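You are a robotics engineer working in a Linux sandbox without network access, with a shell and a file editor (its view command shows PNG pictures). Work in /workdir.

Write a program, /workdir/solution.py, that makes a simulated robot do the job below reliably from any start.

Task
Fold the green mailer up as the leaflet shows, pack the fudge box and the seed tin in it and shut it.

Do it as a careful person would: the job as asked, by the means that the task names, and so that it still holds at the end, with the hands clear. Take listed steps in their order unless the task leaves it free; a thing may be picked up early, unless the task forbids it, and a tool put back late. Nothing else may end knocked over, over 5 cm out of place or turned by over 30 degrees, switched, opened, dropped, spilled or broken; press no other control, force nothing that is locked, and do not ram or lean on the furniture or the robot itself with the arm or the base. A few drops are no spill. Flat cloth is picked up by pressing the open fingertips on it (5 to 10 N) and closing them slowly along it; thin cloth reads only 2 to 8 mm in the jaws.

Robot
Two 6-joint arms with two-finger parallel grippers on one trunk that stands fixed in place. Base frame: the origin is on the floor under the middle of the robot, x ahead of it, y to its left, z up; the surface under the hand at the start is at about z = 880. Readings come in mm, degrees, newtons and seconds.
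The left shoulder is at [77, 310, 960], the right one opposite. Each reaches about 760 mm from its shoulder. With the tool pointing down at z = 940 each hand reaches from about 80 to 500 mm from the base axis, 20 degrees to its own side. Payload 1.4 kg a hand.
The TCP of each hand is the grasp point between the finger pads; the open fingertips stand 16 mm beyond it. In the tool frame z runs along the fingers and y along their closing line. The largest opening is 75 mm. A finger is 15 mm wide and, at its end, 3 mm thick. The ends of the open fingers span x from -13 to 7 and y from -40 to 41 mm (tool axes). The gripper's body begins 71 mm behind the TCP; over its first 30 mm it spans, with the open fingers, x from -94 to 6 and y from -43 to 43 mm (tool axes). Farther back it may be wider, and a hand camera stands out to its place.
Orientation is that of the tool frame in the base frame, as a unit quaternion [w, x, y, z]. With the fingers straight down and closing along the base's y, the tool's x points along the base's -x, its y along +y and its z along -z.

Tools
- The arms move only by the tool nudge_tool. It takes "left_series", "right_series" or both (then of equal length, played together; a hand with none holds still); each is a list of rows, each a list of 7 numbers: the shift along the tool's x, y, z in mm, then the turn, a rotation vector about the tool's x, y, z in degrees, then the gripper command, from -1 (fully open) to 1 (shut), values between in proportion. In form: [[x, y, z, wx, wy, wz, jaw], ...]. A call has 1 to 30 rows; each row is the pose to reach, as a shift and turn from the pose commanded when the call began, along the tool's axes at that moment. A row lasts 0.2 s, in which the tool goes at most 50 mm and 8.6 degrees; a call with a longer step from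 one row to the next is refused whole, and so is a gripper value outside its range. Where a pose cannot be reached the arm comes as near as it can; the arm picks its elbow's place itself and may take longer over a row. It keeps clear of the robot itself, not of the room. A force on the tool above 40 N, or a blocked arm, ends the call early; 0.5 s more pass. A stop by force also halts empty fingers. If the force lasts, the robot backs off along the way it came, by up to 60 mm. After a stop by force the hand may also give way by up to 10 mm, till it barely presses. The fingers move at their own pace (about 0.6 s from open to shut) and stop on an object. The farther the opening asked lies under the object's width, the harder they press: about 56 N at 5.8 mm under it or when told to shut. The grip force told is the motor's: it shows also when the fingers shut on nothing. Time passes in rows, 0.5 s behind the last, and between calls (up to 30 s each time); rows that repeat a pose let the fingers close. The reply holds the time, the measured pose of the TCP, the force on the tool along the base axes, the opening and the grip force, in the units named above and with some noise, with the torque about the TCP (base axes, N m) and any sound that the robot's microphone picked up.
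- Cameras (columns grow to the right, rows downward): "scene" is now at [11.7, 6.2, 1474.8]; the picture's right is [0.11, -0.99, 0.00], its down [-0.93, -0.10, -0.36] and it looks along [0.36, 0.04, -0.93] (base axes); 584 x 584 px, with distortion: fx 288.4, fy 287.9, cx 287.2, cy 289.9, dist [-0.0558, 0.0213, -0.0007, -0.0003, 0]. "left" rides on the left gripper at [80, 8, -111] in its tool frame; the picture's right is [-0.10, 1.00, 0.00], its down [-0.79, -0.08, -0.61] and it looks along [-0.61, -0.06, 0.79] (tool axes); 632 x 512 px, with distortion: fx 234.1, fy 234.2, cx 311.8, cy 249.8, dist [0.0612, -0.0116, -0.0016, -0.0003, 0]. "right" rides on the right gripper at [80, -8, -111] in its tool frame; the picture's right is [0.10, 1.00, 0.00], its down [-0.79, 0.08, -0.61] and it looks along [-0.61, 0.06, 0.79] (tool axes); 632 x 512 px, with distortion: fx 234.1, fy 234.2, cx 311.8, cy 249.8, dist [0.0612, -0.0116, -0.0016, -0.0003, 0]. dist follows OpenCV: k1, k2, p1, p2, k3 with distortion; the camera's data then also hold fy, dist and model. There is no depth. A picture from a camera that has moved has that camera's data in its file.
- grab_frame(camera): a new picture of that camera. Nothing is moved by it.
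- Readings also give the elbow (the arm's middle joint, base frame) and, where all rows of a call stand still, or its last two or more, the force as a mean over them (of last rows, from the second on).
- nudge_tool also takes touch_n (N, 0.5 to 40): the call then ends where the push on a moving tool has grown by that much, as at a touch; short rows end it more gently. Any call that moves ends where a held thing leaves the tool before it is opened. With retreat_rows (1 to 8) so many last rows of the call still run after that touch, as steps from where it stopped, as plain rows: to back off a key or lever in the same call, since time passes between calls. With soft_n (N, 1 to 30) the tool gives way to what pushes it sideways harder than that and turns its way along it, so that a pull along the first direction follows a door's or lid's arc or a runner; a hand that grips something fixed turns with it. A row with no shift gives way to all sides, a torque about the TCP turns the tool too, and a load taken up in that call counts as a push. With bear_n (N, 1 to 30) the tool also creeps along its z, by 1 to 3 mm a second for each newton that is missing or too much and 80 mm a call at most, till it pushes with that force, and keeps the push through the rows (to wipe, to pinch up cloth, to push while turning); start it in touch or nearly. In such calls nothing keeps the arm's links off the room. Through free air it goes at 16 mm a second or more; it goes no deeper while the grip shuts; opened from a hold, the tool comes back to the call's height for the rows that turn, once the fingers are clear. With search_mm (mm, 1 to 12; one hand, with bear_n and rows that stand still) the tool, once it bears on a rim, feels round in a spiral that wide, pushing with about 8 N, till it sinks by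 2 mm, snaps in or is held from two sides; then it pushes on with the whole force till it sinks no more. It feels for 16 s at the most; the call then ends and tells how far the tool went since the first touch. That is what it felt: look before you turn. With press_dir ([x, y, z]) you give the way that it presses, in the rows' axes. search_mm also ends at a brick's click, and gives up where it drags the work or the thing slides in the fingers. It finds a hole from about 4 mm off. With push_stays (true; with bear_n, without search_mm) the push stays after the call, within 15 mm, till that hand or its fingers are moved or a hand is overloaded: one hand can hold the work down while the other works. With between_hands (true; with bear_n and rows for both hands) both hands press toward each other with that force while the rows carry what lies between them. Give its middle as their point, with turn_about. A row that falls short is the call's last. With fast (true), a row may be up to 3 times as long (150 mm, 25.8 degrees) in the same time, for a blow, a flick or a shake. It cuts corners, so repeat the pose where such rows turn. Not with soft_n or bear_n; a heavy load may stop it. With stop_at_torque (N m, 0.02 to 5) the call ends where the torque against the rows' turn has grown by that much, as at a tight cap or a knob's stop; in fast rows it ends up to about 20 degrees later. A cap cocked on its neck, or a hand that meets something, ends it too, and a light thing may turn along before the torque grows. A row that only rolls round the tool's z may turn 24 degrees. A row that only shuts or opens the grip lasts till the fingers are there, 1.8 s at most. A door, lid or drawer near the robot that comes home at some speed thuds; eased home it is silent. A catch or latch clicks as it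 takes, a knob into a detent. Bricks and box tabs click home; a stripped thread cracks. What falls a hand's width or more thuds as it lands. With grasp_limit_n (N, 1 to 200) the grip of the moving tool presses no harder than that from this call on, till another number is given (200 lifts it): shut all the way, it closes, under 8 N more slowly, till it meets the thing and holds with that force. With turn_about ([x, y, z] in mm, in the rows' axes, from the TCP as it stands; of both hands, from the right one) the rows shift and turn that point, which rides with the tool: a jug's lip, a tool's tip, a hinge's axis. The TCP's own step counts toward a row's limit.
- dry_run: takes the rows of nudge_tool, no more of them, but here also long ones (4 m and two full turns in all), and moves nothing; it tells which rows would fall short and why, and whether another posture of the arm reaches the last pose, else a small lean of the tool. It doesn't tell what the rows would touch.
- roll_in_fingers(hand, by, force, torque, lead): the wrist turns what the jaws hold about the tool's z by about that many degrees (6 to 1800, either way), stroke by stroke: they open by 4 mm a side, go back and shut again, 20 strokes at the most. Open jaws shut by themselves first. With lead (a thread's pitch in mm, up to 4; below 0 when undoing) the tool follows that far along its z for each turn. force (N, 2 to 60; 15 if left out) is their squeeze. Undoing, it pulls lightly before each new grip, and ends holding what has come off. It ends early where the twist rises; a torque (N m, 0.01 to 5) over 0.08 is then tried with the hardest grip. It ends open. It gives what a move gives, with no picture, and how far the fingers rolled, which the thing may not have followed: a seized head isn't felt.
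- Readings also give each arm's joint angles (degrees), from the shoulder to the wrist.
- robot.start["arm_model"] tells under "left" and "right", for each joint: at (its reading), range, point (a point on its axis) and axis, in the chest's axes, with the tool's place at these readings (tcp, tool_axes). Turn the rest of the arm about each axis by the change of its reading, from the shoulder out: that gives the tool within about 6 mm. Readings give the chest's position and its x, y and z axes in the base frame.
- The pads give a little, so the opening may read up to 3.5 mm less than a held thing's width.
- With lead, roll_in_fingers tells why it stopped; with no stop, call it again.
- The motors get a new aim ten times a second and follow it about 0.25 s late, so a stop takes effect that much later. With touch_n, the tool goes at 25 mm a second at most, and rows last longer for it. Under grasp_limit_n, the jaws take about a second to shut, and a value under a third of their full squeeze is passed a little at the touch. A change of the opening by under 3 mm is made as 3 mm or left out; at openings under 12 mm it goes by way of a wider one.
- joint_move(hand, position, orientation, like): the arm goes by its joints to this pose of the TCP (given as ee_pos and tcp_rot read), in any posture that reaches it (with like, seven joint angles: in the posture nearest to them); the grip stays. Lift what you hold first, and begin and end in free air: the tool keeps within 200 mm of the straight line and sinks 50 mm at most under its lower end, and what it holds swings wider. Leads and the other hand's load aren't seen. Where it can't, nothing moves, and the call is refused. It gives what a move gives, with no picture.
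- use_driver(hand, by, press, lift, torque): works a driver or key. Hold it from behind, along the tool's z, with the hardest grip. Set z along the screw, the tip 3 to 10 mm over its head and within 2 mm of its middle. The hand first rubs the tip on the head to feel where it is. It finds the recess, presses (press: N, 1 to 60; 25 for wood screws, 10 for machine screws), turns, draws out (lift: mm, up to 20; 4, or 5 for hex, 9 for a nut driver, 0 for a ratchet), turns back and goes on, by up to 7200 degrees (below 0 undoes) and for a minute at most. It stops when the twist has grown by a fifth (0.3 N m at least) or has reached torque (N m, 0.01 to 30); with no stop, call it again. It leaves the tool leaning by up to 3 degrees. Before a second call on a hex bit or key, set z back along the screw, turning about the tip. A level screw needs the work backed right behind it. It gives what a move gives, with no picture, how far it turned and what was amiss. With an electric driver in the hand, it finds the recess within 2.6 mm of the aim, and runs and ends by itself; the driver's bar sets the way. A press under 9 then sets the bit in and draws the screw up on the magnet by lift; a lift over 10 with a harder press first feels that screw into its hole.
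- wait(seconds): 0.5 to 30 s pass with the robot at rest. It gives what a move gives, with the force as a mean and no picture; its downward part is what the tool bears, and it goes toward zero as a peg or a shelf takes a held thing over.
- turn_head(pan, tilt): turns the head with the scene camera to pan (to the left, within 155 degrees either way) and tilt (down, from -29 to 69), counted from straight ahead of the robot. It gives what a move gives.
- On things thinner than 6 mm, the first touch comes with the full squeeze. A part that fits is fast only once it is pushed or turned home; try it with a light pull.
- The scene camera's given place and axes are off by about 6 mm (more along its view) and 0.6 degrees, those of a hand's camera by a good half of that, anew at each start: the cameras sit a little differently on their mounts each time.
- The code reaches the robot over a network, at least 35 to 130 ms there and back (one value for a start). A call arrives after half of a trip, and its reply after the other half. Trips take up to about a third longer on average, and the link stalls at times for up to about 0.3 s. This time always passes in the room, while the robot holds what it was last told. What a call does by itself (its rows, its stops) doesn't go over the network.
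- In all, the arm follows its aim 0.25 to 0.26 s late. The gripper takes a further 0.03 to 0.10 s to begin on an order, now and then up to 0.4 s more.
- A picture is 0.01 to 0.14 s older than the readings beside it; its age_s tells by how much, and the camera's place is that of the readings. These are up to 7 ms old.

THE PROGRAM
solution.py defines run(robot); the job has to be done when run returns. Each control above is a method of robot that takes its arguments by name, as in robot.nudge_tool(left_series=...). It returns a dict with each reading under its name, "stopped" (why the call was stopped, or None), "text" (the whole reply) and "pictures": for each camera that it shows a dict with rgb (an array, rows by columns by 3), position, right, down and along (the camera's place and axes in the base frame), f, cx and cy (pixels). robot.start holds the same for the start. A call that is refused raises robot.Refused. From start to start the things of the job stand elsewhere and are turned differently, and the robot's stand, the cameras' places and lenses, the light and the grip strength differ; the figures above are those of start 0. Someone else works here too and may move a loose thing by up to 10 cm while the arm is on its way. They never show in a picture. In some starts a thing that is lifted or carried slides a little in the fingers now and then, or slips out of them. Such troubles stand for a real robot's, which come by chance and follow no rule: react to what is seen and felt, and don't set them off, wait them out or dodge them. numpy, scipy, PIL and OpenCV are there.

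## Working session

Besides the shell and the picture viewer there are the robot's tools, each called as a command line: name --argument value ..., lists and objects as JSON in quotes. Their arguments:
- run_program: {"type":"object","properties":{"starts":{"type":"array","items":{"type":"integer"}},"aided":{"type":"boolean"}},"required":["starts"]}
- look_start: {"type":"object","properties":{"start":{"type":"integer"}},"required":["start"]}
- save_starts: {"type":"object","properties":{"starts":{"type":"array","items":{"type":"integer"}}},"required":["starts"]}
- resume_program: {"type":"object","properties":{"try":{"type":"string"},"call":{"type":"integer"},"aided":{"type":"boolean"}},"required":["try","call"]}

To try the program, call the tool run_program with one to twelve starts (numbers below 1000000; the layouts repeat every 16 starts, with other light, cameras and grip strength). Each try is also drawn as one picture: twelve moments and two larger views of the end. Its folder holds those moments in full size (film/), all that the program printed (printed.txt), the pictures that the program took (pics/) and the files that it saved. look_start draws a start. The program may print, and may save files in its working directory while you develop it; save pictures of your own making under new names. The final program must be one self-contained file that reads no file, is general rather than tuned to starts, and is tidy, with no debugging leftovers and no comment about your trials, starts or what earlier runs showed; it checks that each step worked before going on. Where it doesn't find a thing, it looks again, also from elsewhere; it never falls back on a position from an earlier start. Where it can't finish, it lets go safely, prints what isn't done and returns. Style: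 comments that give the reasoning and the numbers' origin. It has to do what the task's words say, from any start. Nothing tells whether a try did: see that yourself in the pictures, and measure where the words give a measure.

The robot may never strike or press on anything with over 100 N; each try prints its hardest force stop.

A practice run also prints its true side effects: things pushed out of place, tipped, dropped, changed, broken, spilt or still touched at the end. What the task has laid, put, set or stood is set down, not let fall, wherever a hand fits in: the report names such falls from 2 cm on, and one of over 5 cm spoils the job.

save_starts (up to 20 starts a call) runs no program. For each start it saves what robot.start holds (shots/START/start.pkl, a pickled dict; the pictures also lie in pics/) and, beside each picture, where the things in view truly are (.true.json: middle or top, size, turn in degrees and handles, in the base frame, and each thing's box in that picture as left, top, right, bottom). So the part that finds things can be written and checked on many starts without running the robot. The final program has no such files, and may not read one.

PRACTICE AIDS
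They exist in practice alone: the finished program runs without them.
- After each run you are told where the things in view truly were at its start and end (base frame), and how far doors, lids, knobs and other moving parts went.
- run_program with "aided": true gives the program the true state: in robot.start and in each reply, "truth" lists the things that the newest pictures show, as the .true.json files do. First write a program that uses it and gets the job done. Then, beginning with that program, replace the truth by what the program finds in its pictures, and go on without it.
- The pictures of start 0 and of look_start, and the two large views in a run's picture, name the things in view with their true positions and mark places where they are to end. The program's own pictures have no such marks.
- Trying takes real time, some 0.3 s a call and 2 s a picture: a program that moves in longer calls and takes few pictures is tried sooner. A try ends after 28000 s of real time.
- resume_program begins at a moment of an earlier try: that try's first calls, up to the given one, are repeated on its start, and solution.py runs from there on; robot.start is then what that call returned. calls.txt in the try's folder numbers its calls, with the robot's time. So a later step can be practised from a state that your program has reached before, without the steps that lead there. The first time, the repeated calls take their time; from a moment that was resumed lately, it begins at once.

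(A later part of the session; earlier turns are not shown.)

```bash
cd /workdir; sed -n 1,420p src/f_job.py
```

```text
# --------------------------------------------------------------------------------------- job

class Packer(Body):
    """The job. Every step begins and ends with both hands free."""

    def __init__(self, robot):
        super().__init__(robot)
        self.seen = {}  # the folds as last seen; self.box has them as they should be by now
        self.table = None

    # ----------------------------------------------------------------------- looking and checking

    def aim(self, *arguments, **options):
        return self.box.aim(*arguments, **options)

    def fold(self, name):
        return self.box.folds.get(name, 0)

    def expect(self, folds):
        self.box = self.box.bent(folds)

    def look(self):
        views = [self.view()] + [self.view(arm) for arm in self.arms]
        expected = {name: self.fold(name) for name in PANELS
                    if self.fold(name) != self.seen.get(name, 0)}
        self.box = track(views, Box(self.box.pose, self.seen), expected)
        self.seen = self.box.folds

    def approach(self, stand_offs):
        """Travel to aims near the mailer (by arm, as functions, since the mailer may be moved
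        meanwhile) and look, until the hands stand where they should."""
        for _ in range(3):
            for arm, aim in stand_offs.items():
                self.travel(arm, aim())
            self.look()
            if all(apart(arm.aim.pose, aim().pose)[0] < 15 for arm, aim in stand_offs.items()):
                return
        raise Trouble('the mailer does not lie still')

    def park(self, arm):
        """Out of the scene camera's way, beside the table's middle."""
        spot = [300, 480, 970] if arm is self.left else [270, -380, 980]
        self.travel(arm, Aim(pose(turn(V, 180), spot), OPEN))

    def watch(self, arm):
        """Point the hand at the mailer from its side, where the camera sees walls and lid edge-on.
        Of the postures that do so, the nearest one is best."""
        site = Box(level(*self.box.pose[:3, 3], -90), {})
        postures = [leaning(*lean, azimuth) for lean in ((58, 0), (58, 30), (45, 30))
                    for azimuth in (0, -40, 190)]
        aims = [site.aim(arm, (0, 30, 50) - 235 * axes[:, 2], axes, OPEN) for axes in postures]
        aims.sort(key=lambda aim: abs(arm.solve(aim.pose)[0][5] - arm.solve(arm.aim.pose)[0][5]) // 60)
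        self.travel(arm, self.choose(aims, lambda aim: [{arm: aim}]))

    def step(self, what, action, done):
        """Do an action, stand back and look, and repeat it if it has not worked."""
        for _ in range(3):
            if done():
                return
            try:
                action()
            except (Trouble, self.robot.Refused) as trouble:
                print(f'{what}: {trouble}')
                for arm in self.arms:
                    self.release(arm)
            for arm in self.arms:
                self.watch(arm)
            self.look()
        if not done():
            raise Trouble('it did not work in three goes')

    # ------------------------------------------------------------------------------- getting ready

    def find_blank(self):
        """The flat blank by the scene camera as it is read, turning the head if need be."""
        for pan in (None, 10, 50, -30):
            if pan is not None:
                self.robot.turn_head(pan=pan, tilt=65)
            view = self.picture('scene')
            rough = search_box(view, self.box, 400, np.arange(-180, 180, 5), cell=8)[1]
            score, blank = search_box(view, rough, 20, np.arange(-4, 5), cell=3)
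            if score > 0.6:
                return view, blank
        raise Trouble('the mailer is not to be seen')

    def viewpoints(self, arm):
        """Five postures like those of the work, as unlike each other as can be, from which the
        hand's camera sees a good part of the blank past the fingers."""
        rng = np.random.default_rng(0)
        site, cloud = Box(level(*self.box.pose[:3, 3], -90), {}), self.box.cloud()
        aims = []
        for _ in range(400):
            aim = site.aim(arm, rng.uniform([-40, -90, 75], [200, 90, 150]),
                           leaning(*rng.uniform([0, -15, -200], [60, 40, 20])), OPEN)
            x, y, z = apply(inv(aim.pose @ arm.mount), cloud).T
            visible = (np.abs(x) < 1.25 * z) & (y > -z) & (y < 0.4 * np.abs(x) - 0.1 * z)
            if visible.mean() > 0.45 and self.ease({arm: aim}) > 20:
                aims.append(aim)
        if len(aims) < 5:
            raise Trouble(f'the mailer lies out of reach of the {arm.name} hand')
        angles = np.array([arm.solve(aim.pose)[0] for aim in aims])
        angles /= angles.std(0)
        chosen = [np.linalg.norm(angles - angles.mean(0), axis=1).argmin()]
        while len(chosen) < 5:
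            chosen.append(np.linalg.norm(angles[:, None] - angles[chosen], axis=2).min(1).argmax())
        return [aims[k] for k in sorted(chosen, key=lambda k: angles[k, 5])]

    def get_ready(self):
        """Calibrate arms and cameras on the flat blank, which must lie still meanwhile."""
        for arm in self.arms:
            self.park(arm)
        _, blank = self.find_blank()
        for _ in range(3):
            self.box, shots = blank, {arm: [] for arm in self.arms}
            for arm in self.arms:
                for aim in self.viewpoints(arm):
                    self.travel(arm, aim)
                    shots[arm].append(self.picture(arm.name))
                self.park(arm)
            scene, blank = self.find_blank()
            if (apart(blank.pose, self.box.pose) < [6, 2.5]).all():
                break
        else:
            raise Trouble('the mailer does not lie still')
        self.box = calibrate(shots, blank)
        for arm in self.arms:
            arm.aim = Aim(arm.true_pose(arm.command), OPEN)
        read = scene.pose
        fit_box([scene], self.box, (0, 0, 0), {}, (6, 0.6), (14, 10, 6, 4, 3, 3))
        self.scene_error = inv(read) @ scene.pose
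        self.table = Table(scene, self.box)

    # ---------------------------------------------------------------------------- moving the mailer

    def pinch(self, arm, grip):
        """Close the open jaws on card; empty they would read 0, on one layer they read 2."""
        self.move({arm: [grip.opened(arm.aim.gap), grip.opened(0)]}, step=25, hold=2)
        if self.width(arm) < 0.8:
            raise Trouble(f'the {arm.name} hand has missed the card')

    def free_site(self, x, y):
        """The place nearest to x, y, with the lid pointing away from the robot, to which the
        mailer can be slid without meeting anything or leaving the table."""
        cloud = Box(np.eye(4), self.box.folds).cloud()
        cloud = cloud[cloud[:, 2] < 50]  # the rest passes over the goods
        handle = shift([75, -68, 0])  # where it is held

        def room(site, share):
            at = between(self.box.pose @ handle, site @ handle, share) @ inv(handle)
            return self.table.room(apply(at, cloud))

        now = min(room(self.box.pose, 0) - 2, 4)
        changes = product(range(-50, 51, 10), range(-40, 141, 10), range(-20, 21, 5))
        for dx, dy, angle in sorted(changes, key=lambda d: np.linalg.norm(np.multiply(d, (2.5, 1, 12)))):
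            site = level(x + dx, y + dy, self.box.pose[2, 3], angle - 90)
            if room(site, 1) > 9 and min(room(site, s) for s in np.arange(0.1, 1, 0.1)) >= now:
                return site
        raise Trouble('there is no room on the table')

    def hold_front(self, arm, site=None, reach=75):
        """Pinch the front wall reach mm from its middle, slide the mailer to the site if one is
        given, and hold it down. Returns the aim of that grip."""
        def grip(box, option):
            point = apply(folded('base', box.folds), (option[0], -68, 30))
            return box.aim(arm, point, leaning(option[1], 3, option[2]))

        boxes = [self.box] if site is None else [self.box, Box(site, {})]
        option = self.choose(product((reach, 35), (28, 40, 15), (180, 0)),
                             lambda option: [{arm: grip(box, option)} for box in boxes])
        self.approach({arm: lambda: grip(self.box, option).withdrawn(66).opened(40)})
        self.pinch(arm, grip(self.box, option))
        self.expect({'base': 0})
        if site is not None:
            self.box = Box(site, self.box.folds)
            self.move({arm: [grip(self.box, option).moved(shift(2 * Z))]}, step=16, swing=5)
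        self.move({arm: [grip(self.box, option).pressing(-6 * Z)]})
        return grip(self.box, option)

    def tilted(self, arm, grip, roll, pitch):
        """A grip turned so that it rolls the mailer over the base's edge on this hand's side.
        The weight hangs behind a grip on the front wall; pitch bends that wall to bear it."""
        motion = about([-108 * arm.side, 0, 0], V, -roll * arm.side) @ about([0, -66.5, 1.5], U, pitch)
        return grip.moved(shift(Z) @ self.box.pose @ motion @ inv(self.box.pose))

    def push(self, arm, name, folds, point, axes, force=0):
        """The aim of shut fingers behind a point of a panel, with the creases at these angles."""
        frame = folded(name, {**self.box.folds, **folds})
        return self.aim(arm, apply(frame, (*point, CARD / 2 - 7)), axes, 0, force * frame[:3, 2])

    def press_base(self, arm, u, v, axes, force=24):
        """Shut fingers on the base, which then holds some 10 N sideways by friction."""
        return self.aim(arm, (u, v, CARD + 2), axes, 0, -force * Z)

    # ---------------------------------------------------------------------------- front and back

    def on_one_finger(self, arm, point, side, gap, posture, pitch, force):
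        """The aim that stands the near (side 1) or far (-1) finger on a point."""
        lean, azimuth, yaw = posture
        jaws = turn(Z, yaw) @ turn(U, pitch)
        corner = (7 if azimuth else 13) * sind(lean)  # a leaning finger stands on its corner
        return self.aim(arm, point + side * gap / 2 * jaws[:, 1] + corner * Z,
                        jaws @ leaning(lean, 0, azimuth), gap, force)

    def raise_front(self):
        """No finger gets under flat card, but a pad pressed against the cut edge lifts it by
        friction. That is too weak for the front crease, 65 mm away, and enough for the back one,
        198 mm away. So the other hand holds the back wall down while all before it is lifted. The
        bend that stays keeps the edge in the air, and the finger takes it again, lower down. Now
        the holding hand steps over onto the base, and the front wall can be pushed over."""
        def on_arc(how, angle, force=10, off=0, drop=0, hinge=-66.5):
            arm, u, posture, _ = how
            # From 40 degrees on, the edge slides up the pad and the tip gets behind the wall.
            radius = np.interp(angle, [40, 80], [131 + hinge, 53])
            point = np.array([u, hinge - radius * cosd(angle) - off, radius * sind(angle) - drop])
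            toward = np.array([0, sind(max(angle, 90)), cosd(max(angle, 90))])
            pitch = np.interp(angle, [50, 150], [6, 25])
            return self.on_one_finger(arm, point, 1, np.interp(angle, [33, 68], [OPEN, 22]),
                                      posture, pitch, force * toward)

        def hold(how, pitch, gap=46, against=0):
            # Nearly in line with the push, or that would spin the blank round the holding finger.
            arm, u, _, posture = how
            point = np.array([40 - u, 86 - gap * (pitch > 0), CARD - 1.5])
            return self.on_one_finger(self.other(arm), point, np.sign(pitch), gap, posture, pitch,
                                      (0, -against, -22))

        def stances(how):
            pairs = [((36,), 8), ((68, 7), 3), ((155,), 3), ((0, 0, 9, 5), -12, 0, 2),
                     ((32, 10, 0, 0, 66.5), -5, 0)]
            return [{how[0]: on_arc(how, *at), self.other(how[0]): hold(how, *held)}
                    for at, *held in pairs]

        how = self.choose(
            [(arm, u, (lean, azimuth, yaw), posture) for yaw, lean, u, azimuth, arm, posture
             in product((0, 25, -25), (28, 40), (40, 80), (180, 0), self.arms[::-1],
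                        [(40, 180, 0), (32, 180, -30), (45, 180, 30), (32, 0, 0)])], stances)
        arm, holder, start = how[0], self.other(how[0]), self.fold('front')
        flat = start < 4
        stand = (-5, 0) if flat else (8, 46)
        self.approach({holder: lambda: hold(how, *stand).withdrawn(0, 45),
                       arm: lambda: on_arc(how, start, 0, off=9, drop=-45)})
        self.expect({'base': 8, 'back': 8, 'front': 85})
        self.move({holder: [hold(how, *stand).withdrawn(0, 3), hold(how, *stand)]})
        # The card is 3 mm thick, so the finger must come along the table, which it feels for.
        for drop in range(-2, 11, 3):
            self.move({arm: [on_arc(how, start, 0, off=7, drop=drop)]}, hold=1)
            if self.lag(arm)[2] > 2:
                break
        drop -= self.lag(arm)[2]
        if flat:
            self.move({arm: [on_arc(how, 0, drop=drop + depth) for depth in (1, 1, 5)],
                       holder: [hold(how, *stand, 4)]}, step=12, hold=1)
            self.move({arm: [on_arc(how, angle, drop=drop, hinge=66.5) for angle in range(2, 33, 3)]},
                      hold=6)
            self.move({arm: [on_arc(how, *at, hinge=66.5) for at in ((22, 7), (12, 3), (10, 0, 9))]
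                       + [on_arc(how, 3, 0, 8, drop)]})
            self.move({arm: [on_arc(how, 3, drop=drop)]}, step=12)
            self.move({holder: [hold(how, -12, gap, 2) for gap in (0, 15, 30, 46)]}, hold=1)
            self.move({holder: [hold(how, 8, against=2)]}, swing=5)
        self.move({arm: [on_arc(how, angle, np.interp(angle, [35, 55], [10, 7]), drop=drop)
                         for angle in np.arange(start + 3, 42, 5)]})
        self.move({arm: [on_arc(how, angle, np.interp(angle, [110, 155], [7, 11]))
                         for angle in np.linspace(max(start, 40), 155, 15)[1:]],
                   holder: [hold(how, 3)]}, step=14, hold=20)
        self.move({arm: [on_arc(how, angle, 0) for angle in (140, 120, 100, 85, 70)]
                   + [on_arc(how, 70, 0, drop=-40)]}, step=25)
        self.move({holder: [hold(how, 3).withdrawn(0, 50)]})

    def raise_back(self):
        """The right hand tips the mailer so that a left finger gets under the lid's wing. That
        finger swings lid and back wall over, while the right hand holds the base down."""
        left, right = self.left, self.right
        under, behind = leaning(45, 45, -60), leaning(52, 30, -30)

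        def on_arc(angle, force=1.5, lid=None):
            # The lid's own crease gives by about a tenth of the wall's angle.
            share = min(angle / 40, 1)
            axes = between(pose(under, Z), pose(behind, Z), share)[:3, :3]
            return self.push(left, 'lid', {'back': angle, 'lid': angle / 10 if lid is None else lid},
                             (128 - 28 * share, 210), axes, force)

        start = self.fold('back')
        if start < 20:
            grip = self.hold_front(right, self.free_site(355, 130))
            self.approach({left: lambda: self.aim(left, (185, 213, 45), under)})
            self.move({left: [self.aim(left, (178, 213, 6), under)],
                       right: [self.tilted(right, grip, 5, 6)]}, step=30, hold=1)
            self.move({left: [self.aim(left, (128, 213, 6), under)]})
            self.move({left: [on_arc(10, 0)], right: [grip]}, hold=1)
            self.release(right)
            start = 10
        else:
            self.approach({left: lambda: on_arc(self.fold('back') - 15, 0, 0).withdrawn(80)})
            self.move({left: [on_arc(start - 15, 0, 0)]})
        self.expect({'back': 68, 'lid': 3, 'left wing': 20})
        # At first the finger would lift the base, so that is held. Later the lid sweeps over the
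        # base, and holding the side panel next to it is enough.
        for u, top, rest, hold in ((45, 72, 30, 0), (178, 130, 52, 20))[int(start > 25):]:
            press = self.press_base(right, u, -32, leaning(30, 0, -110))
            self.travel(right, press.withdrawn(0, 75))
            self.move({right: [press.withdrawn(0, 4), press]}, step=25)
            self.move({left: [on_arc(angle) for angle in np.linspace(start, top, 9)[1:]]},
                      step=30, hold=hold)
            self.move({left: [on_arc(angle, 0, 3) for angle in np.linspace(top, rest, 5)[1:]]},
                      step=30)
            self.move({right: [press.withdrawn(0, 75)]}, step=30)
            start = rest
        self.move({left: [left.aim.withdrawn(90)]}, step=30)

    # ------------------------------------------------------------------------------ ears and sides

    def ears_in(self, arm):
        return min(self.fold(f'{arm.name} {wall} ear') for wall in ('back', 'front')) > 62

    def fold_ears(self, arm):
        """Sweep the two ears on this hand's side in to 165 degrees, which leaves about 85."""
        # The mailer lies nearer the left arm, so the wrists need different postures.
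        postures = {self.left: [(30, 22, -15), (35, 0, -15)],
                    self.right: [(45, 25, 150), (40, 0, 195)]}[arm]
        back_axes, front_axes = (leaning(*posture) for posture in postures)
        self.approach({arm: lambda: self.aim(arm, (215, 30, 65), back_axes)})
        for wall, sign, axes in (('back', 1, back_axes), ('front', -1, front_axes)):
            def behind(angle, force=0, radius=50):
                name = f'right {wall} ear'
                return self.push(arm, name, {name: angle}, (105 + radius, 86 * sign), axes, force)

            self.expect({f'{arm.name} {wall} ear': 82})
            self.move({arm: [behind(-18, radius=88), behind(-18)]
                       + [behind(angle, 1 + angle / 160) for angle in range(5, 166, 20)]},
                      step=45, swing=8, hold=7)
            self.move({arm: [behind(angle) for angle in (135, 105, 75)]
                       + [self.aim(arm, (190, -20, 45), front_axes)]}, step=45, swing=8)

    def fold_left_ears(self):
        self.hold_front(self.right, self.free_site(390, 130))
        self.fold_ears(self.left)
        self.release(self.right)

    def fold_right_ears(self):
        self.hold_front(self.left)
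        self.fold_ears(self.right)
        self.release(self.left)

    def at_side(self, arm, u, z, lean, gap=0, force=(0, 0)):
        """An aim in the cross-section of a side wall, with the jaws closing in that plane. The
        gripper's body points toward the lid, so it is tilted away from it."""
        return self.aim(arm, (u, -20, z), turn(V, lean) @ leaning(0, 18, -90), gap,
                        (force[0], 0, force[1]))

    def astride_side(self, arm, inner, outer, force):
        """The same, given by the places (u, z) of the two fingertips."""
        du, dz = np.subtract(outer, inner)
        return self.at_side(arm, *np.add(inner, outer) / 2, np.degrees(np.arctan2(-dz, du)),
                            np.hypot(du, dz), force)

    def raise_side(self, arm, grip, roll, pitch, height):
        """The other hand tips the mailer by its grip; a finger goes under the side at this height
        and stands it up, and the jaws take it between them."""
        holder = self.other(arm)
        self.approach({arm: lambda: self.at_side(arm, 268, height + 35, 52)})
        self.move({arm: [self.at_side(arm, 265, height, 52)],
                   holder: [self.tilted(holder, grip, roll, pitch)]}, step=30, hold=1)
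        self.move({arm: [self.at_side(arm, 222, height, 52)]})
        arc = [self.at_side(arm, 108.4 + 112 * cosd(angle) + 4 * sind(angle),
                            1.5 + 112 * sind(angle) - 4 * cosd(angle), 52 - max(angle - 70, 0) / 4,
                            force=(-sind(angle), cosd(angle)))
               for angle in (12 + height / 3, 28, 42, 56, 70, 85, 98)]
        self.expect({f'{arm.name} outer wall': 90, f'{arm.name} wall top': 28,
                     f'{arm.name} inner wall': 15})
        self.move({arm: arc, holder: [self.tilted(holder, grip, 0, pitch).pressing(-8 * Z)]}, step=30)
        self.move({arm: [self.astride_side(arm, (73, 100), (118, 56), (-1.5, -1))],
                   holder: [self.tilted(holder, grip, 0, -0.4 * pitch).pressing(-5 * Z)]}, step=12)

    def roll_over(self, arm):
        """The outer finger backs the wall, the inner one rolls its top over the ears. Squeezed at
        its foot, the inner wall's tabs click into the slots of the base."""
        self.expect({f'{arm.name} {name}': angle for name, angle in (
            ('front ear', 90), ('back ear', 90), ('wall top', 81), ('inner wall', 99))})
        self.expect({'front': 89.5, 'back': 89.5})
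        self.move({arm: [self.astride_side(arm, (58, 76), (111, 43), (0, -2)),
                         self.astride_side(arm, (55, 58), (111, 33), (0, -2))]}, step=16)
        self.move({arm: [self.astride_side(arm, (57, 38), (111, 22), (0, -1)),
                         self.astride_side(arm, (72, 17), (111, 13), (0, 0))]}, step=16)
        for u in (102, 103, 104):
            self.move({arm: [self.at_side(arm, u - 3, 10, -2, 30)]}, step=16, hold=1)
            self.move({arm: [self.at_side(arm, u, 10, 0)]}, hold=3)
            # Outer wall, ear and inner wall lie within 9.5 mm once the tabs are over their slots.
            if self.width(arm) < 12:
                break
        self.move({arm: [self.at_side(arm, 105, 11, 0)] * 2
                   + [self.at_side(arm, 105, 9, 0, force=(0, -11))]}, step=6, hold=1, grasp_limit_n=7)
        self.move({arm: [self.at_side(arm, 105, 8, 0, 30), self.at_side(arm, 105, 25, 0, 30)]},
                  step=10, hold=1, grasp_limit_n=200)

    def side_locked(self, arm):
        angles = [self.fold(f'{arm.name} {name}') for name in ('outer wall', 'wall top', 'inner wall')]
        return angles[0] > 82 and sum(angles) > 255

    def lock_right_side(self):
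        """The back wall still leans out and holds its ear too high for the side to roll over it.
        So the left hand pulls it upright by the other ear."""
        left, right = self.left, self.right

        def on_ear(wall):
            frame = folded('right back ear', {'back': wall, 'right back ear': self.fold('left back ear')})
            return self.aim(left, apply(frame, (149, 110.5, CARD / 2)),
                            frame[:3, :3] @ turn(Z, -38) @ turn(U, 90))

        self.raise_side(right, self.hold_front(left), 11.5, 10, 30)
        self.release(left)
        self.approach({left: lambda: on_ear(self.fold('back')).withdrawn(55).opened(35)})
        self.pinch(left, on_ear(self.fold('back')))
        self.move({left: [on_ear(90), on_ear(91).pressing(-6 * Z)]}, step=8, swing=5, hold=1)
        self.expect({'back': 90})
        self.look()
        self.roll_over(right)
        self.release(right)
        self.release(left, 35)

    def hold_right_side(self):
```

```bash
cd /workdir; sed -n 420,660p src/f_job.py
```

```text
    def hold_right_side(self):
        right = self.right
        self.approach({right: lambda: self.at_side(right, 105, 25, 0, 40).withdrawn(65)})
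        grip = self.at_side(right, 105, 25, 0)
        self.pinch(right, grip)
        self.move({right: [grip.pressing(-6 * Z)]})
        return grip

    def lock_left_side(self):
        grip = self.hold_right_side()
        if not self.ears_in(self.left):
            self.fold_ears(self.left)
        self.raise_side(self.left, grip, 8, 0, 6)
        self.look()
        self.roll_over(self.left)
        self.release(self.left)
        # Packing and shutting need the mailer midway between the arms.
        self.watch(self.left)
        site = self.free_site(385, 55)
        grip = grip.moved(site @ inv(self.box.pose))
        self.box = Box(site, self.box.folds)
        self.move({self.right: [grip.moved(shift(3 * Z)), grip]}, step=15, swing=5, hold=1)
        self.release(self.right)

    # -------------------------------------------------------------------------------------- goods

    def find(self, name):
        """Look for a good with the scene camera: with the arms aside, and with the head turned."""
        near = level(430, -50, self.box.pose[2, 3] + BOARD + GOODS[name][2] / 2, 0)
        for pan in (None, None, -30, 10):
            good = find_good(self.view(), name, near, 380)
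            if good is not None:
                return good
            for arm in self.arms:
                self.park(arm)
            if pan is not None:
                self.robot.turn_head(pan=pan, tilt=65)
        raise Trouble(f'the {name} is not to be seen')

    def pack(self, name, u):
        """Take a good by its long sides and set it down u mm to the right of the base's middle.
        There the hand must lean 28 degrees away from the open lid. If it cannot take the good at
        that slant, the good touches down with one end and swivels level in the light grip."""
        def grip(arm, slant, angle):
            foot = good @ level(0, 0, -GOODS[name][2] / 2, angle)
            return Box(foot, {}).aim(arm, (0, 0, 5), leaning(0, slant, -90), OPEN)

        def stances(how):
            return [{how[0]: aim} for aim in (grip(*how), grip(*how).withdrawn(55, 30))]

        def place():
            return self.aim(arm, (-arm.side * u, 2, CARD + 5), leaning(0, max(how[1], 28), -90))

        def check_grip():
            if self.width(arm) < GOODS[name][1] - 7:
                raise Trouble(f'the {name} is not in the hand')

        self.park(self.right)
        good = self.find(name)
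        for _ in range(4):
            how = self.choose(product(self.arms[::-1], (28, 40, 14, 0), (90, -90)), stances)
            arm = how[0]
            if arm is self.left:
                self.park(self.right)
            self.travel(arm, grip(*how).withdrawn(55, 30))
            before, good = good, find_good(self.view(arm), name, good, 120)
            if good is None:
                self.park(arm)
                good = self.find(name)
            elif (apart(before, good) < [15, 20]).all():
                break
        else:
            raise Trouble(f'the {name} does not lie still')
        self.move({arm: [grip(*how).withdrawn(0, 30), grip(*how)]}, step=25, hold=1)
        # 9 N carry it safely and leave the light carton whole.
        self.move({arm: [arm.aim.opened(0)]}, grasp_limit_n=9)
        check_grip()
        self.move({arm: [arm.aim.withdrawn(0, 65)]}, step=25)
        load = [(x, 0, 12 - x * sind(how[1]), 32) for x in (-30, 0, 30)]
        self.travel(arm, place().withdrawn(0, 100), load)
        check_grip()
        self.look()
        self.move({arm: [place().withdrawn(0, 90), place().withdrawn(0, 15), place()]}, hold=1)
        self.move({arm: [place().opened(63)] * 2}, grasp_limit_n=200)
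        self.move({arm: [place().opened(63).withdrawn(20, 55)]}, step=30)

    def is_packed(self, name):
        """Whether the scene camera shows the good on the base, clear of walls and wings."""
        near = self.box.pose @ shift((CARD + GOODS[name][2] / 2) * Z)
        good = find_good(self.view(), name, near, 60)
        if good is None:
            return False
        corners = GOODS[name] * [(.5, .5, 0), (-.5, .5, 0), (-.5, -.5, 0), (.5, -.5, 0)]
        return bool((np.abs(apply(inv(near) @ good, corners)[:, :2]) < [88, 72]).all())

    # ---------------------------------------------------------------------------------------- lid

    def on_panel(self, name, folds, u, v, inside=0):
        """A point of the blank, inside mm off the middle of the card, with these folds changed."""
        return apply(folded(name, {**self.box.folds, **folds}), (u, v, CARD / 2 + inside))

    def take_flap(self):
        """The left hand holds the lid by the tuck flap."""
        def grip():
            tilt = self.fold('back') + self.fold('lid') + self.fold('flap') - 90
            return self.aim(self.left, self.on_panel('flap', {}, 60, 286.5),
                            turn(U, tilt) @ leaning(50, 0, 0))

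        self.approach({self.left: lambda: grip().withdrawn(60).opened(50)})
        self.pinch(self.left, grip())

    def fold_flap(self):
        """One left finger pushes the flap over, till the other comes down behind the lid and the
        jaws can squeeze the two together. The right hand, which holds the lid, bears the push."""
        left, right, held = self.left, self.right, self.right.aim

        def jaws(angle, gap, force=0, radius=45):
            tilt = turn(U, self.fold('back') + self.fold('lid') - 90)
            finger = self.on_panel('flap', {'flap': angle}, 45, 261.5 + radius, -3)
            return self.aim(left, finger + gap / 2 * tilt[:, 1], tilt @ leaning(45, 0, 0), gap,
                            -force * (turn(U, angle) @ tilt)[:, 1])

        self.approach({left: lambda: jaws(-20, 55, radius=100)})
        self.expect({'flap': 65})
        self.move({left: [jaws(-20, 55)]})
        for angle, gap in ((10, 55), (50, 55), (90, 55), (108, 50), (122, 40)):
            push = jaws(angle, gap, 5)
            self.move({left: [push], right: [held.pressing(-push.force * [1, 1, 0] * (angle < 90))]})
        self.move({left: [left.aim]}, hold=5)
        self.move({left: [jaws(105, 58), jaws(80, 58), jaws(55, 58), jaws(40, 58, radius=85)]})

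    def fold_wing(self, arm):
        """The open jaws come from behind the wing and slide over the lid's edge, which wedges the
        wing in; shut, they press it flat against the lid. It springs back to about 100 degrees."""
        def fork(u, inside, gap=62):
            axes = turn(U, self.fold('back') + self.fold('lid') - 90) @ leaning(*posture)
            return self.aim(arm, self.on_panel('lid', {}, u, 193.5, inside), axes, gap)

        posture = (75, 0, 180) if arm is self.right else (55, 0, 0)
        self.approach({arm: lambda: fork(180, -48)})
        self.expect({arm.name + ' wing': 170})
        self.move({arm: [fork(140, -48), fork(130, -10), fork(100, 8)]}, step=18)
        self.move({arm: [fork(68, 8)]}, step=12)
        self.move({arm: [fork(68, 2, 0)]}, hold=3)
        return [fork(68, 2)] * 3 + [fork(110, 8), fork(160, 0)]

    def fold_lid_edges(self):
        left, right = self.left, self.right
        self.take_flap()
        right_off = self.fold_wing(right)
        self.release(left)
        left_off = self.fold_wing(left)
        self.move({left: [left.aim]}, hold=15)
        self.expect({'left wing': 100})
        self.move({left: left_off}, step=16)
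        self.fold_flap()
        self.expect({'right wing': 100})
        self.move({right: right_off}, step=16)

    def lid_edges_in(self):
        return min(self.fold('left wing'), self.fold('right wing')) > 86 and self.fold('flap') > 48

    def shut(self):
        """The flap has to be bent past square to get in behind the front wall. So the left hand
        presses the lid half down, takes the corner of lid and flap between its jaws and squeezes
        it while it guides the flap in; a right finger keeps the mailer from sliding away."""
        left, right = self.left, self.right
        flap = self.fold('flap')

        def jaws(pitch):
            return turn(U, pitch) @ leaning(27, 0, 180)

        def one_finger(point, side, pitch, gap, force):
            tip = point + side * gap / 2 * np.array([0, cosd(pitch), sind(pitch)])
            return self.aim(left, tip, jaws(pitch), gap, force)

        def on_corner(lid, off, force=(0, 0, 0)):
            point = self.on_panel('flap', {'lid': lid, 'flap': flap}, 0, 275.5, -1.5) + off * Z
            return one_finger(point, 1, 15 - lid / 4, 68, force)

        def astride(lid, flap, force=0):
            back = self.on_panel('lid', {'lid': lid}, 0, 221.5, -1.5)
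            front = self.on_panel('flap', {'lid': lid, 'flap': flap}, 0, 301.5, -1.5)
            return self.aim(left, (back + front) / 2, jaws(lid + flap / 2 - 90),
                            np.linalg.norm(back - front), force * V)

        def on_lid(lid, pitch, force=0, off=0):
            point = self.on_panel('lid', {'lid': lid}, 0, 221.5, -1.5 - off)
            return one_finger(point, -1, pitch, 50, -force * Z)

        def backstop(force=0, off=0):
            return self.aim(right, (25, 71 + off, 42), leaning(50, -15, -80), 0, -force * V)

        self.approach({left: lambda: on_corner(self.fold('lid'), 25)})
        start = self.fold('lid')
        self.move({left: [on_corner(start, 2, (0, -1, -5))]
                   + [on_corner(lid, 0, (0, -1.5, lid / 10 - 8)) for lid in (8, 16, 25, 37, 50)
                      if lid > start] + [astride(56, flap)]}, step=12)
        self.expect({'lid': 52, 'flap': 72})
        self.approach({right: lambda: backstop(off=24).withdrawn(45)})
        self.move({right: [backstop(off=13), backstop()]})
        for way, force in ([(52, 85)], 2), ([(55, 97), (57, 109)], 4), ([(66, 109)], 4), ([(73, 108)], 3):
            self.move({left: [astride(*angles, force) for angles in way], right: [backstop(force)]},
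                      step=12, hold=1)
        self.expect({'lid': 90, 'flap': 90})
        self.move({left: [on_lid(74, 25), on_lid(77, 10), on_lid(84, 0), on_lid(90, -8, 3),
                          on_lid(91, -8, 10)]}, step=8, hold=6)
        self.move({left: [on_lid(90, -8, off=off) for off in (0, 8, 25, 60)],
                   right: [backstop(off=20), backstop(off=24).withdrawn(45)]}, step=12)

    def steps(self):
        """What is to be done, how, and what shows that it is done."""
        return [
            ('raise the front wall', self.raise_front, lambda: self.fold('front') > 80),
            ('raise the back wall', self.raise_back, lambda: self.fold('back') > 57),
            ('fold the left ears in', self.fold_left_ears, lambda: self.ears_in(self.left)),
            ('fold the right ears in', self.fold_right_ears, lambda: self.ears_in(self.right)),
            ('lock the right side', self.lock_right_side, lambda: self.side_locked(self.right)),
            ('lock the left side', self.lock_left_side, lambda: self.side_locked(self.left)),
            ('pack the fudge box', lambda: self.pack('fudge box', -34),
             lambda: self.is_packed('fudge box')),
            ('pack the seed tin', lambda: self.pack('seed tin', 38),
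             lambda: self.is_packed('seed tin')),
            ('fold wings and flap in', self.fold_lid_edges, self.lid_edges_in),
            ('shut the lid', self.shut, lambda: self.fold('lid') > 86 and self.fold('flap') > 80)]


def run(robot):
    packer = Packer(robot)
    steps = packer.steps()
    try:
        packer.get_ready()
        while steps:
            packer.step(*steps[0])
            steps.pop(0)
    except (Trouble, robot.Refused) as trouble:
        print(f'Stopped: {trouble}. Not done: {"; ".join(step[0] for step in steps)}.')
```

```bash
cd /workdir; cat src/d_vision.py
```

```text
# ------------------------------------------------------------------------------------ vision

# (G - R) / (G + R + 20) is about 0.2 on the card, -0.14 on the wood and 0 on the grey robot,
# in light and in shade. An edge between card and wood is therefore never the robot's.
GREEN, WOOD = 0.08, -0.045


def camera_pose(picture):
    axes = np.array([picture['right'], picture['down'], picture['along']], float).T
    return pose(Rotation.from_matrix(axes).as_matrix(), picture['position'])


class View:
    """A picture and the pose of the camera that took it."""

    def __init__(self, picture):
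        self.rgb = picture['rgb'].astype(np.float32)
        self.pose = camera_pose(picture)
        self.focal = np.array([picture['f'], picture['fy']])
        self.centre = np.array([picture['cx'], picture['cy']])
        self.lens = picture['dist']
        red, green, blue = np.moveaxis(self.rgb, 2, 0)
        self.green = gaussian_filter((green - red) / (green + red + 20), 0.6)
        # The goods are told by comparing with the wood, which takes out light and colour cast. The
        # cream box has 2.4 times its blue (the board 1.2), the tin 1.4 to 3 times its yellowness.
        wood, yellow = self.green < WOOD, (green - blue) / (green + blue + 20)
        self.goods = {'fudge box': blue > 1.6 * np.median(blue[wood]),
                      'seed tin': (yellow > 1.3 * np.median(yellow[wood])) & (self.green < 0.03)}
        self.votes = (self.green > GREEN).astype(np.float32) - (self.green < WOOD)

    def project(self, points, camera=None):
        c = apply(inv(self.pose if camera is None else camera), points)
        depth = np.maximum(c[..., 2], 20)
        x, y = c[..., 0] / depth, c[..., 1] / depth
        k1, k2, p1, p2, k3 = self.lens
        r2 = np.minimum(x * x + y * y, 4)  # the polynomial folds back outside the picture
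        radial = 1 + r2 * (k1 + r2 * (k2 + r2 * k3))
        return self.centre + self.focal * np.stack(
            [x * radial + 2 * p1 * x * y + p2 * (r2 + 2 * x * x),
             y * radial + p1 * (r2 + 2 * y * y) + 2 * p2 * x * y], -1)

    def from_above(self, image, centre, cell, count):
        """An image of this view as it falls on the level plane through centre (rows along y)."""
        steps = np.arange(-count, count + 1) * cell
        x, y = np.meshgrid(steps, steps)
        pixels = self.project(centre + np.stack([x, y, 0 * x], -1)).astype(np.float32)
        return cv2.remap(image, pixels[..., 0], pixels[..., 1], cv2.INTER_LINEAR)

    def mask(self, box):
        mask = np.zeros(self.green.shape, np.uint8)
        for frame, panel in zip(box.frames(), PANELS.values()):
            rim = self.project(apply(frame, panel.rim))
            cv2.fillPoly(mask, [np.round(rim * 8).astype(np.int32)], 1, shift=3)
        return mask

    def agreement(self, box):
        """Green pixels less wood pixels inside the box's outline, as square mm at its distance."""
        scale = np.linalg.norm(box.pose[:3, 3] - self.pose[:3, 3]) / self.focal[0]
        return float(self.votes[self.mask(box) > 0].sum()) * scale**2

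    def outline(self, box, reach):
        """Match the box's outline with steps from green to wood within reach pixels of it.
        Returns, for each match, its panel, its point on it, the pixel and the normal there."""
        rows = []
        for k, (frame, panel) in enumerate(zip(box.frames(), PANELS.values())):
            # Cut edges are brown, so the green ends at the rim of the face that the camera sees.
            facing = np.sign(apply(inv(frame), self.pose[:3, 3])[2] - CARD / 2)
            rim = panel.rim + facing * CARD / 2 * Z
            pixel = self.project(apply(frame, rim))
            along = self.project(apply(frame, rim + panel.along)) - pixel
            normal = facing * along[:, ::-1] * [-1, 1]
            normal /= np.linalg.norm(normal, axis=1, keepdims=True) + 1e-9
            ahead = apply(inv(self.pose) @ frame, rim)[:, 2] > 40
            rows.append(np.column_stack([np.full(len(rim), k), rim, pixel, normal])[ahead])
        rows = np.vstack(rows)

        def scan(image, rows, steps, **options):
            at = rows[:, None, 4:6] + rows[:, None, 6:] * steps[:, None]
            return map_coordinates(image, [at[..., 1], at[..., 0]], **options)

        covered = scan(self.mask(box), rows, np.array([-3, 2.5, 4.5]), order=0, cval=2)
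        rows = rows[(covered == [1, 0, 0]).all(1)]
        steps = np.arange(-reach - 3, reach + 3.1, 0.5)
        g = scan(self.green, rows, steps, order=1)
        is_edge = (g[:, :-12] > GREEN) & (np.minimum(g[:, 12:], g[:, 9:-3]) < WOOD)
        drop, steps = (g[:, 4:-8] - g[:, 8:-4]) * is_edge, steps[6:-6]
        best = (drop * (1 - 0.3 * np.abs(steps) / reach)).argmax(1)
        # The middle of the drop, to a fraction of a pixel.
        weight = np.maximum(drop - drop[np.arange(len(rows)), best, None] / 2, 0)
        weight *= np.abs(steps - steps[best, None]) < 2
        found = (drop.max(1) > 0.05) & (best > 0) & (best < len(steps) - 1)
        rows, weight = rows[found], weight[found]
        pixel = rows[:, 4:6] + rows[:, 6:] * (weight @ steps / weight.sum(1))[:, None]
        return rows[:, 0].astype(int), rows[:, 1:4], pixel, rows[:, 6:]


def search(view, votes, start, faces, half, angles, cell):
    """Slide a thing from the pose start by up to half mm and turn it by each angle, for the best
    match of its faces with the votes (1 on it, -1 beside it). Returns score and pose."""
    eye, centre = view.pose[:3, 3], start[:3, 3]
    size, extra = int(1.2 * np.abs(np.vstack(faces)).max() / cell) + 8, int(half / cell)
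    seen = view.from_above(votes, centre, cell, size + extra)
    best = (-1, start)
    for angle in angles:
        trial = start @ level(0, 0, 0, angle)
        shape = np.zeros((2 * size + 1,) * 2, np.uint8)
        for face in faces:
            rays = apply(trial, face) - eye
            cast = eye + rays * (centre[2] - eye[2]) / rays[:, 2:] - centre
            cv2.fillPoly(shape, [np.round((cast[:, :2] / cell + size) * 8).astype(np.int32)], 1,
                         shift=3)
        template = 2 * shape.astype(np.float32) - cv2.dilate(shape, np.ones((11, 11)))
        scores = cv2.matchTemplate(seen, template, cv2.TM_CCORR) / np.abs(template).sum()
        _, score, _, (i, j) = cv2.minMaxLoc(scores)
        if score > best[0]:
            best = (score, shift([(i - extra) * cell, (j - extra) * cell, 0]) @ trial)
    return best


def search_box(view, box, half, angles, cell=5):
    faces = [apply(folded(name, box.folds), panel.corners) for name, panel in PANELS.items()]
    score, found = search(view, view.votes, box.pose, faces, half, angles, cell)
    return score, Box(found, box.folds)


def fit_box(views, box, slide, bends, slack, reaches=(12, 8, 5, 3, 3)):
    """Fit the box's outline to the views. slide (mm, mm, degrees), bends (degrees, by crease) and
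    slack (mm, degrees) say how far box, creases and cameras may be from where they are thought
    to be. The views' poses are corrected in place. Returns the box, the number of matches and the
    covariance of the last camera's pose."""
    names = list(bends)
    spread = np.concatenate([slide, list(bends.values()), np.tile(np.repeat(slack, 3), len(views))])
    cameras = [view.pose for view in views]
    x = np.zeros(len(spread))

    def unpack(x):
        p = x * spread
        folds = {name: box.folds.get(name, 0) + d for name, d in zip(names, p[3:])}
        nudges = p[3 + len(names):].reshape(-1, 6)
        return box.slid(*p[:3]).bent(folds), [C @ from_six(d) for C, d in zip(cameras, nudges)]

    def misses(x):
        trial, poses = unpack(x)
        frames = np.array(trial.frames())
        out = []
        for view, camera, (panel, point, pixel, normal) in zip(views, poses, matches):
            points = np.einsum('nij,nj->ni', frames[panel, :3, :3], point) + frames[panel, :3, 3]
            out.append(((view.project(points, camera) - pixel) * normal).sum(1))
        return np.concatenate(out)

    fitted = box
    for reach in reaches:
        matches = [view.outline(fitted, reach) for view in views]
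        miss = misses(x)
        slopes = np.column_stack([(misses(x + 1e-3 * e) - miss) / 1e-3 for e in np.eye(len(x))])
        step = np.zeros(len(x))
        for _ in range(6):
            # Neighbouring matches err together, so each counts as good to 1.5 pixels only.
            weight = 1 / (1 + ((miss + slopes @ step) / (reach / 4))**2) / 1.5**2
            information = (slopes.T * weight) @ slopes + np.eye(len(x))
            step = -np.linalg.solve(information, (slopes.T * weight) @ miss + x)
        x += step
        fitted, poses = unpack(x)
        for view, camera in zip(views, poses):
            view.pose = camera
    covariance = np.linalg.inv(information) * np.outer(spread, spread)
    return fitted, int((np.abs(misses(x)) < 1.5).sum()), covariance[-6:, -6:]


def track(views, box, expected):
    """The box as the views (the scene's first) show it now. expected names the creases that were
    worked on, with the angle that each should have."""
    def agreement(trial):
        return sum(view.agreement(trial) for view in views)

    before, box = box, box.bent(expected)
    # It normally moves by a few mm, but someone may have pushed it by up to 100 mm.
    here = search_box(views[0], box, 5, [0])[0]
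    score, found = search_box(views[0], box, 120, np.arange(-24, 25, 4))
    if score > here + 0.06:
        box = found
    for name, goal in expected.items():
        # Try every angle that the crease can have been left at; where the pictures are silent,
        # 3 square mm a degree decide for the expected one.
        low, high = sorted([before.folds.get(name, 0), goal])
        angles = np.arange(low - 6, high + 19, 4)
        scores = [agreement(box.bent({name: a})) - 3 * abs(a - goal) for a in angles]
        box = box.bent({name: angles[np.argmax(scores)]})
    bends = {name: 8 if name in expected else 2.5 for name in PANELS}
    if box.folds.get('base', 0) < 3:
        box = box.bent({'base': 0})
        del bends['base']
    return fit_box(views, box, (8, 8, 3), bends, (1, 0.15))[0]


GOODS = {'fudge box': np.array([105, 50, 20]), 'seed tin': np.array([80, 52, 19])}
BOARD = 9  # height of the board that the goods lie on


def find_good(view, name, near, half):
    """The pose of a good's middle, at the height of the pose near and within half mm of it."""
    own = view.goods[name].astype(np.uint8)
    # The print on the lids is some 4 mm wide; fill it in.
    blot = int(6 * view.focal[0] / np.linalg.norm(near[:3, 3] - view.pose[:3, 3])) // 2 * 2 + 3
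    votes = 2 * cv2.morphologyEx(own, cv2.MORPH_CLOSE, np.ones((blot, blot))).astype(np.float32) - 1
    face = [GOODS[name] * [(.5, .5, 0), (-.5, .5, 0), (-.5, -.5, 0), (.5, -.5, 0)]]
    rough = search(view, votes, near, face, half, np.arange(-90, 90, 10), 4)[1]
    score, found = search(view, votes, rough, face, 9, np.arange(-9, 10, 1.5), 1.5)
    return found if score > 0.5 else None


class Table:
    """Where the table top is bare or lies under the mailer, as the scene camera shows it."""

    CELL, COUNT = 4, 180

    def __init__(self, view, box):
        self.centre = box.pose[:3, 3]
        wood = (view.green < WOOD) & ~np.any(list(view.goods.values()), axis=0)
        bare = view.from_above(wood | view.mask(box), self.centre, self.CELL, self.COUNT)
        # Knots in the wood and blurred edges are narrower than any thing.
        bare = cv2.morphologyEx(bare, cv2.MORPH_CLOSE, np.ones((5, 5)))
        # The robot's shoulder plate hides what is nearer than x = 225. Nothing stands there.
        bare[:, :self.COUNT + int((225 - self.centre[0]) / self.CELL)] = 1
        self.map = cv2.distanceTransform(bare, cv2.DIST_L2, 5) * self.CELL

    def room(self, points):
        """The least distance from these points to another thing or to the table's edge."""
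        cells = (points - self.centre)[:, 1::-1] / self.CELL + self.COUNT
        return map_coordinates(self.map, cells.T, order=1).min()


FINGERTIPS = np.array([[5.9, -39.4, 15], [5.9, 39.4, 15]])  # the open tips as the camera sees them


def find_fingertips(views, mount):
    """Pixels of the two tips: what stays grey in all views while the table behind it changes."""
    colour = np.mean([np.abs(view.rgb[..., 1] - view.rgb[..., 0]) for view in views], 0)
    tips = []
    for guess in views[0].project(FINGERTIPS, mount):
        left, top = np.round(guess).astype(int) - 16
        patch = cv2.resize(colour[top:top + 33, left:left + 33], None, fx=4, fy=4)
        grey = patch < np.percentile(patch, [5, 70]).mean()
        labels = cv2.connectedComponents(grey.astype(np.uint8))[1]
        ys, xs = np.nonzero(labels == np.bincount(labels[grey]).argmax())
        tips.append([left + (xs[ys < ys.min() + 8].mean() + 0.5) / 4 - 0.5,
                     top + ys.min() / 4 - 0.5])
    return np.array(tips)


def calibrate(shots, box):
    """Find each arm's errors from its camera's views of the flat blank and of its own fingertips.
    shots maps an arm to its views. Returns the blank as both arms together place it."""
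    sightings, tips = [], {}
    for arm, views in shots.items():
        tips[arm] = find_fingertips(views, arm.mount)
        for view in views:
            read = view.pose
            found = search_box(view, box, 70, np.arange(-8, 9, 2), cell=4)[1]
            view.pose = box.pose @ inv(found.pose) @ read
            _, count, covariance = fit_box([view], box, (0, 0, 0), {}, (15, 4), (14, 8, 4, 3, 3))
            if count > 90:
                # No arm model is better than about 0.5 mm and 0.1 degrees.
                covariance += np.diag(np.repeat([0.5, 0.1], 3)**2)
                weight = np.linalg.cholesky(np.linalg.inv(covariance)).T
                sightings.append((arm, read, inv(view.pose) @ box.pose, weight))
        if sum(sighting[0] is arm for sighting in sightings) < 2:
            raise Trouble(f'the {arm.name} camera does not see the blank well enough')

    def misses(x):
        out = [x]
        for arm, errors in zip(shots, x[4:].reshape(-1, 15)):
            arm.errors = errors * arm.SPREAD
            seen = shots[arm][0].project(FINGERTIPS, arm.mount @ from_six(arm.errors[9:]))
            out.append((seen - tips[arm]).ravel() / 0.5)
        for arm, read, blank_in_camera, weight in sightings:
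            out.append(weight @ to_six(blank_in_camera @ inv(blank(x)) @ arm.true_camera(read)))
        return np.concatenate(out)

    def blank(x):
        return box.pose @ level(*x[:4] * [30, 30, 30, 5])

    x = least_squares(misses, np.zeros(4 + 15 * len(shots)), loss='soft_l1', f_scale=2).x
    misses(x)  # leaves the best errors in the arms
    return Box(blank(x), {})
```

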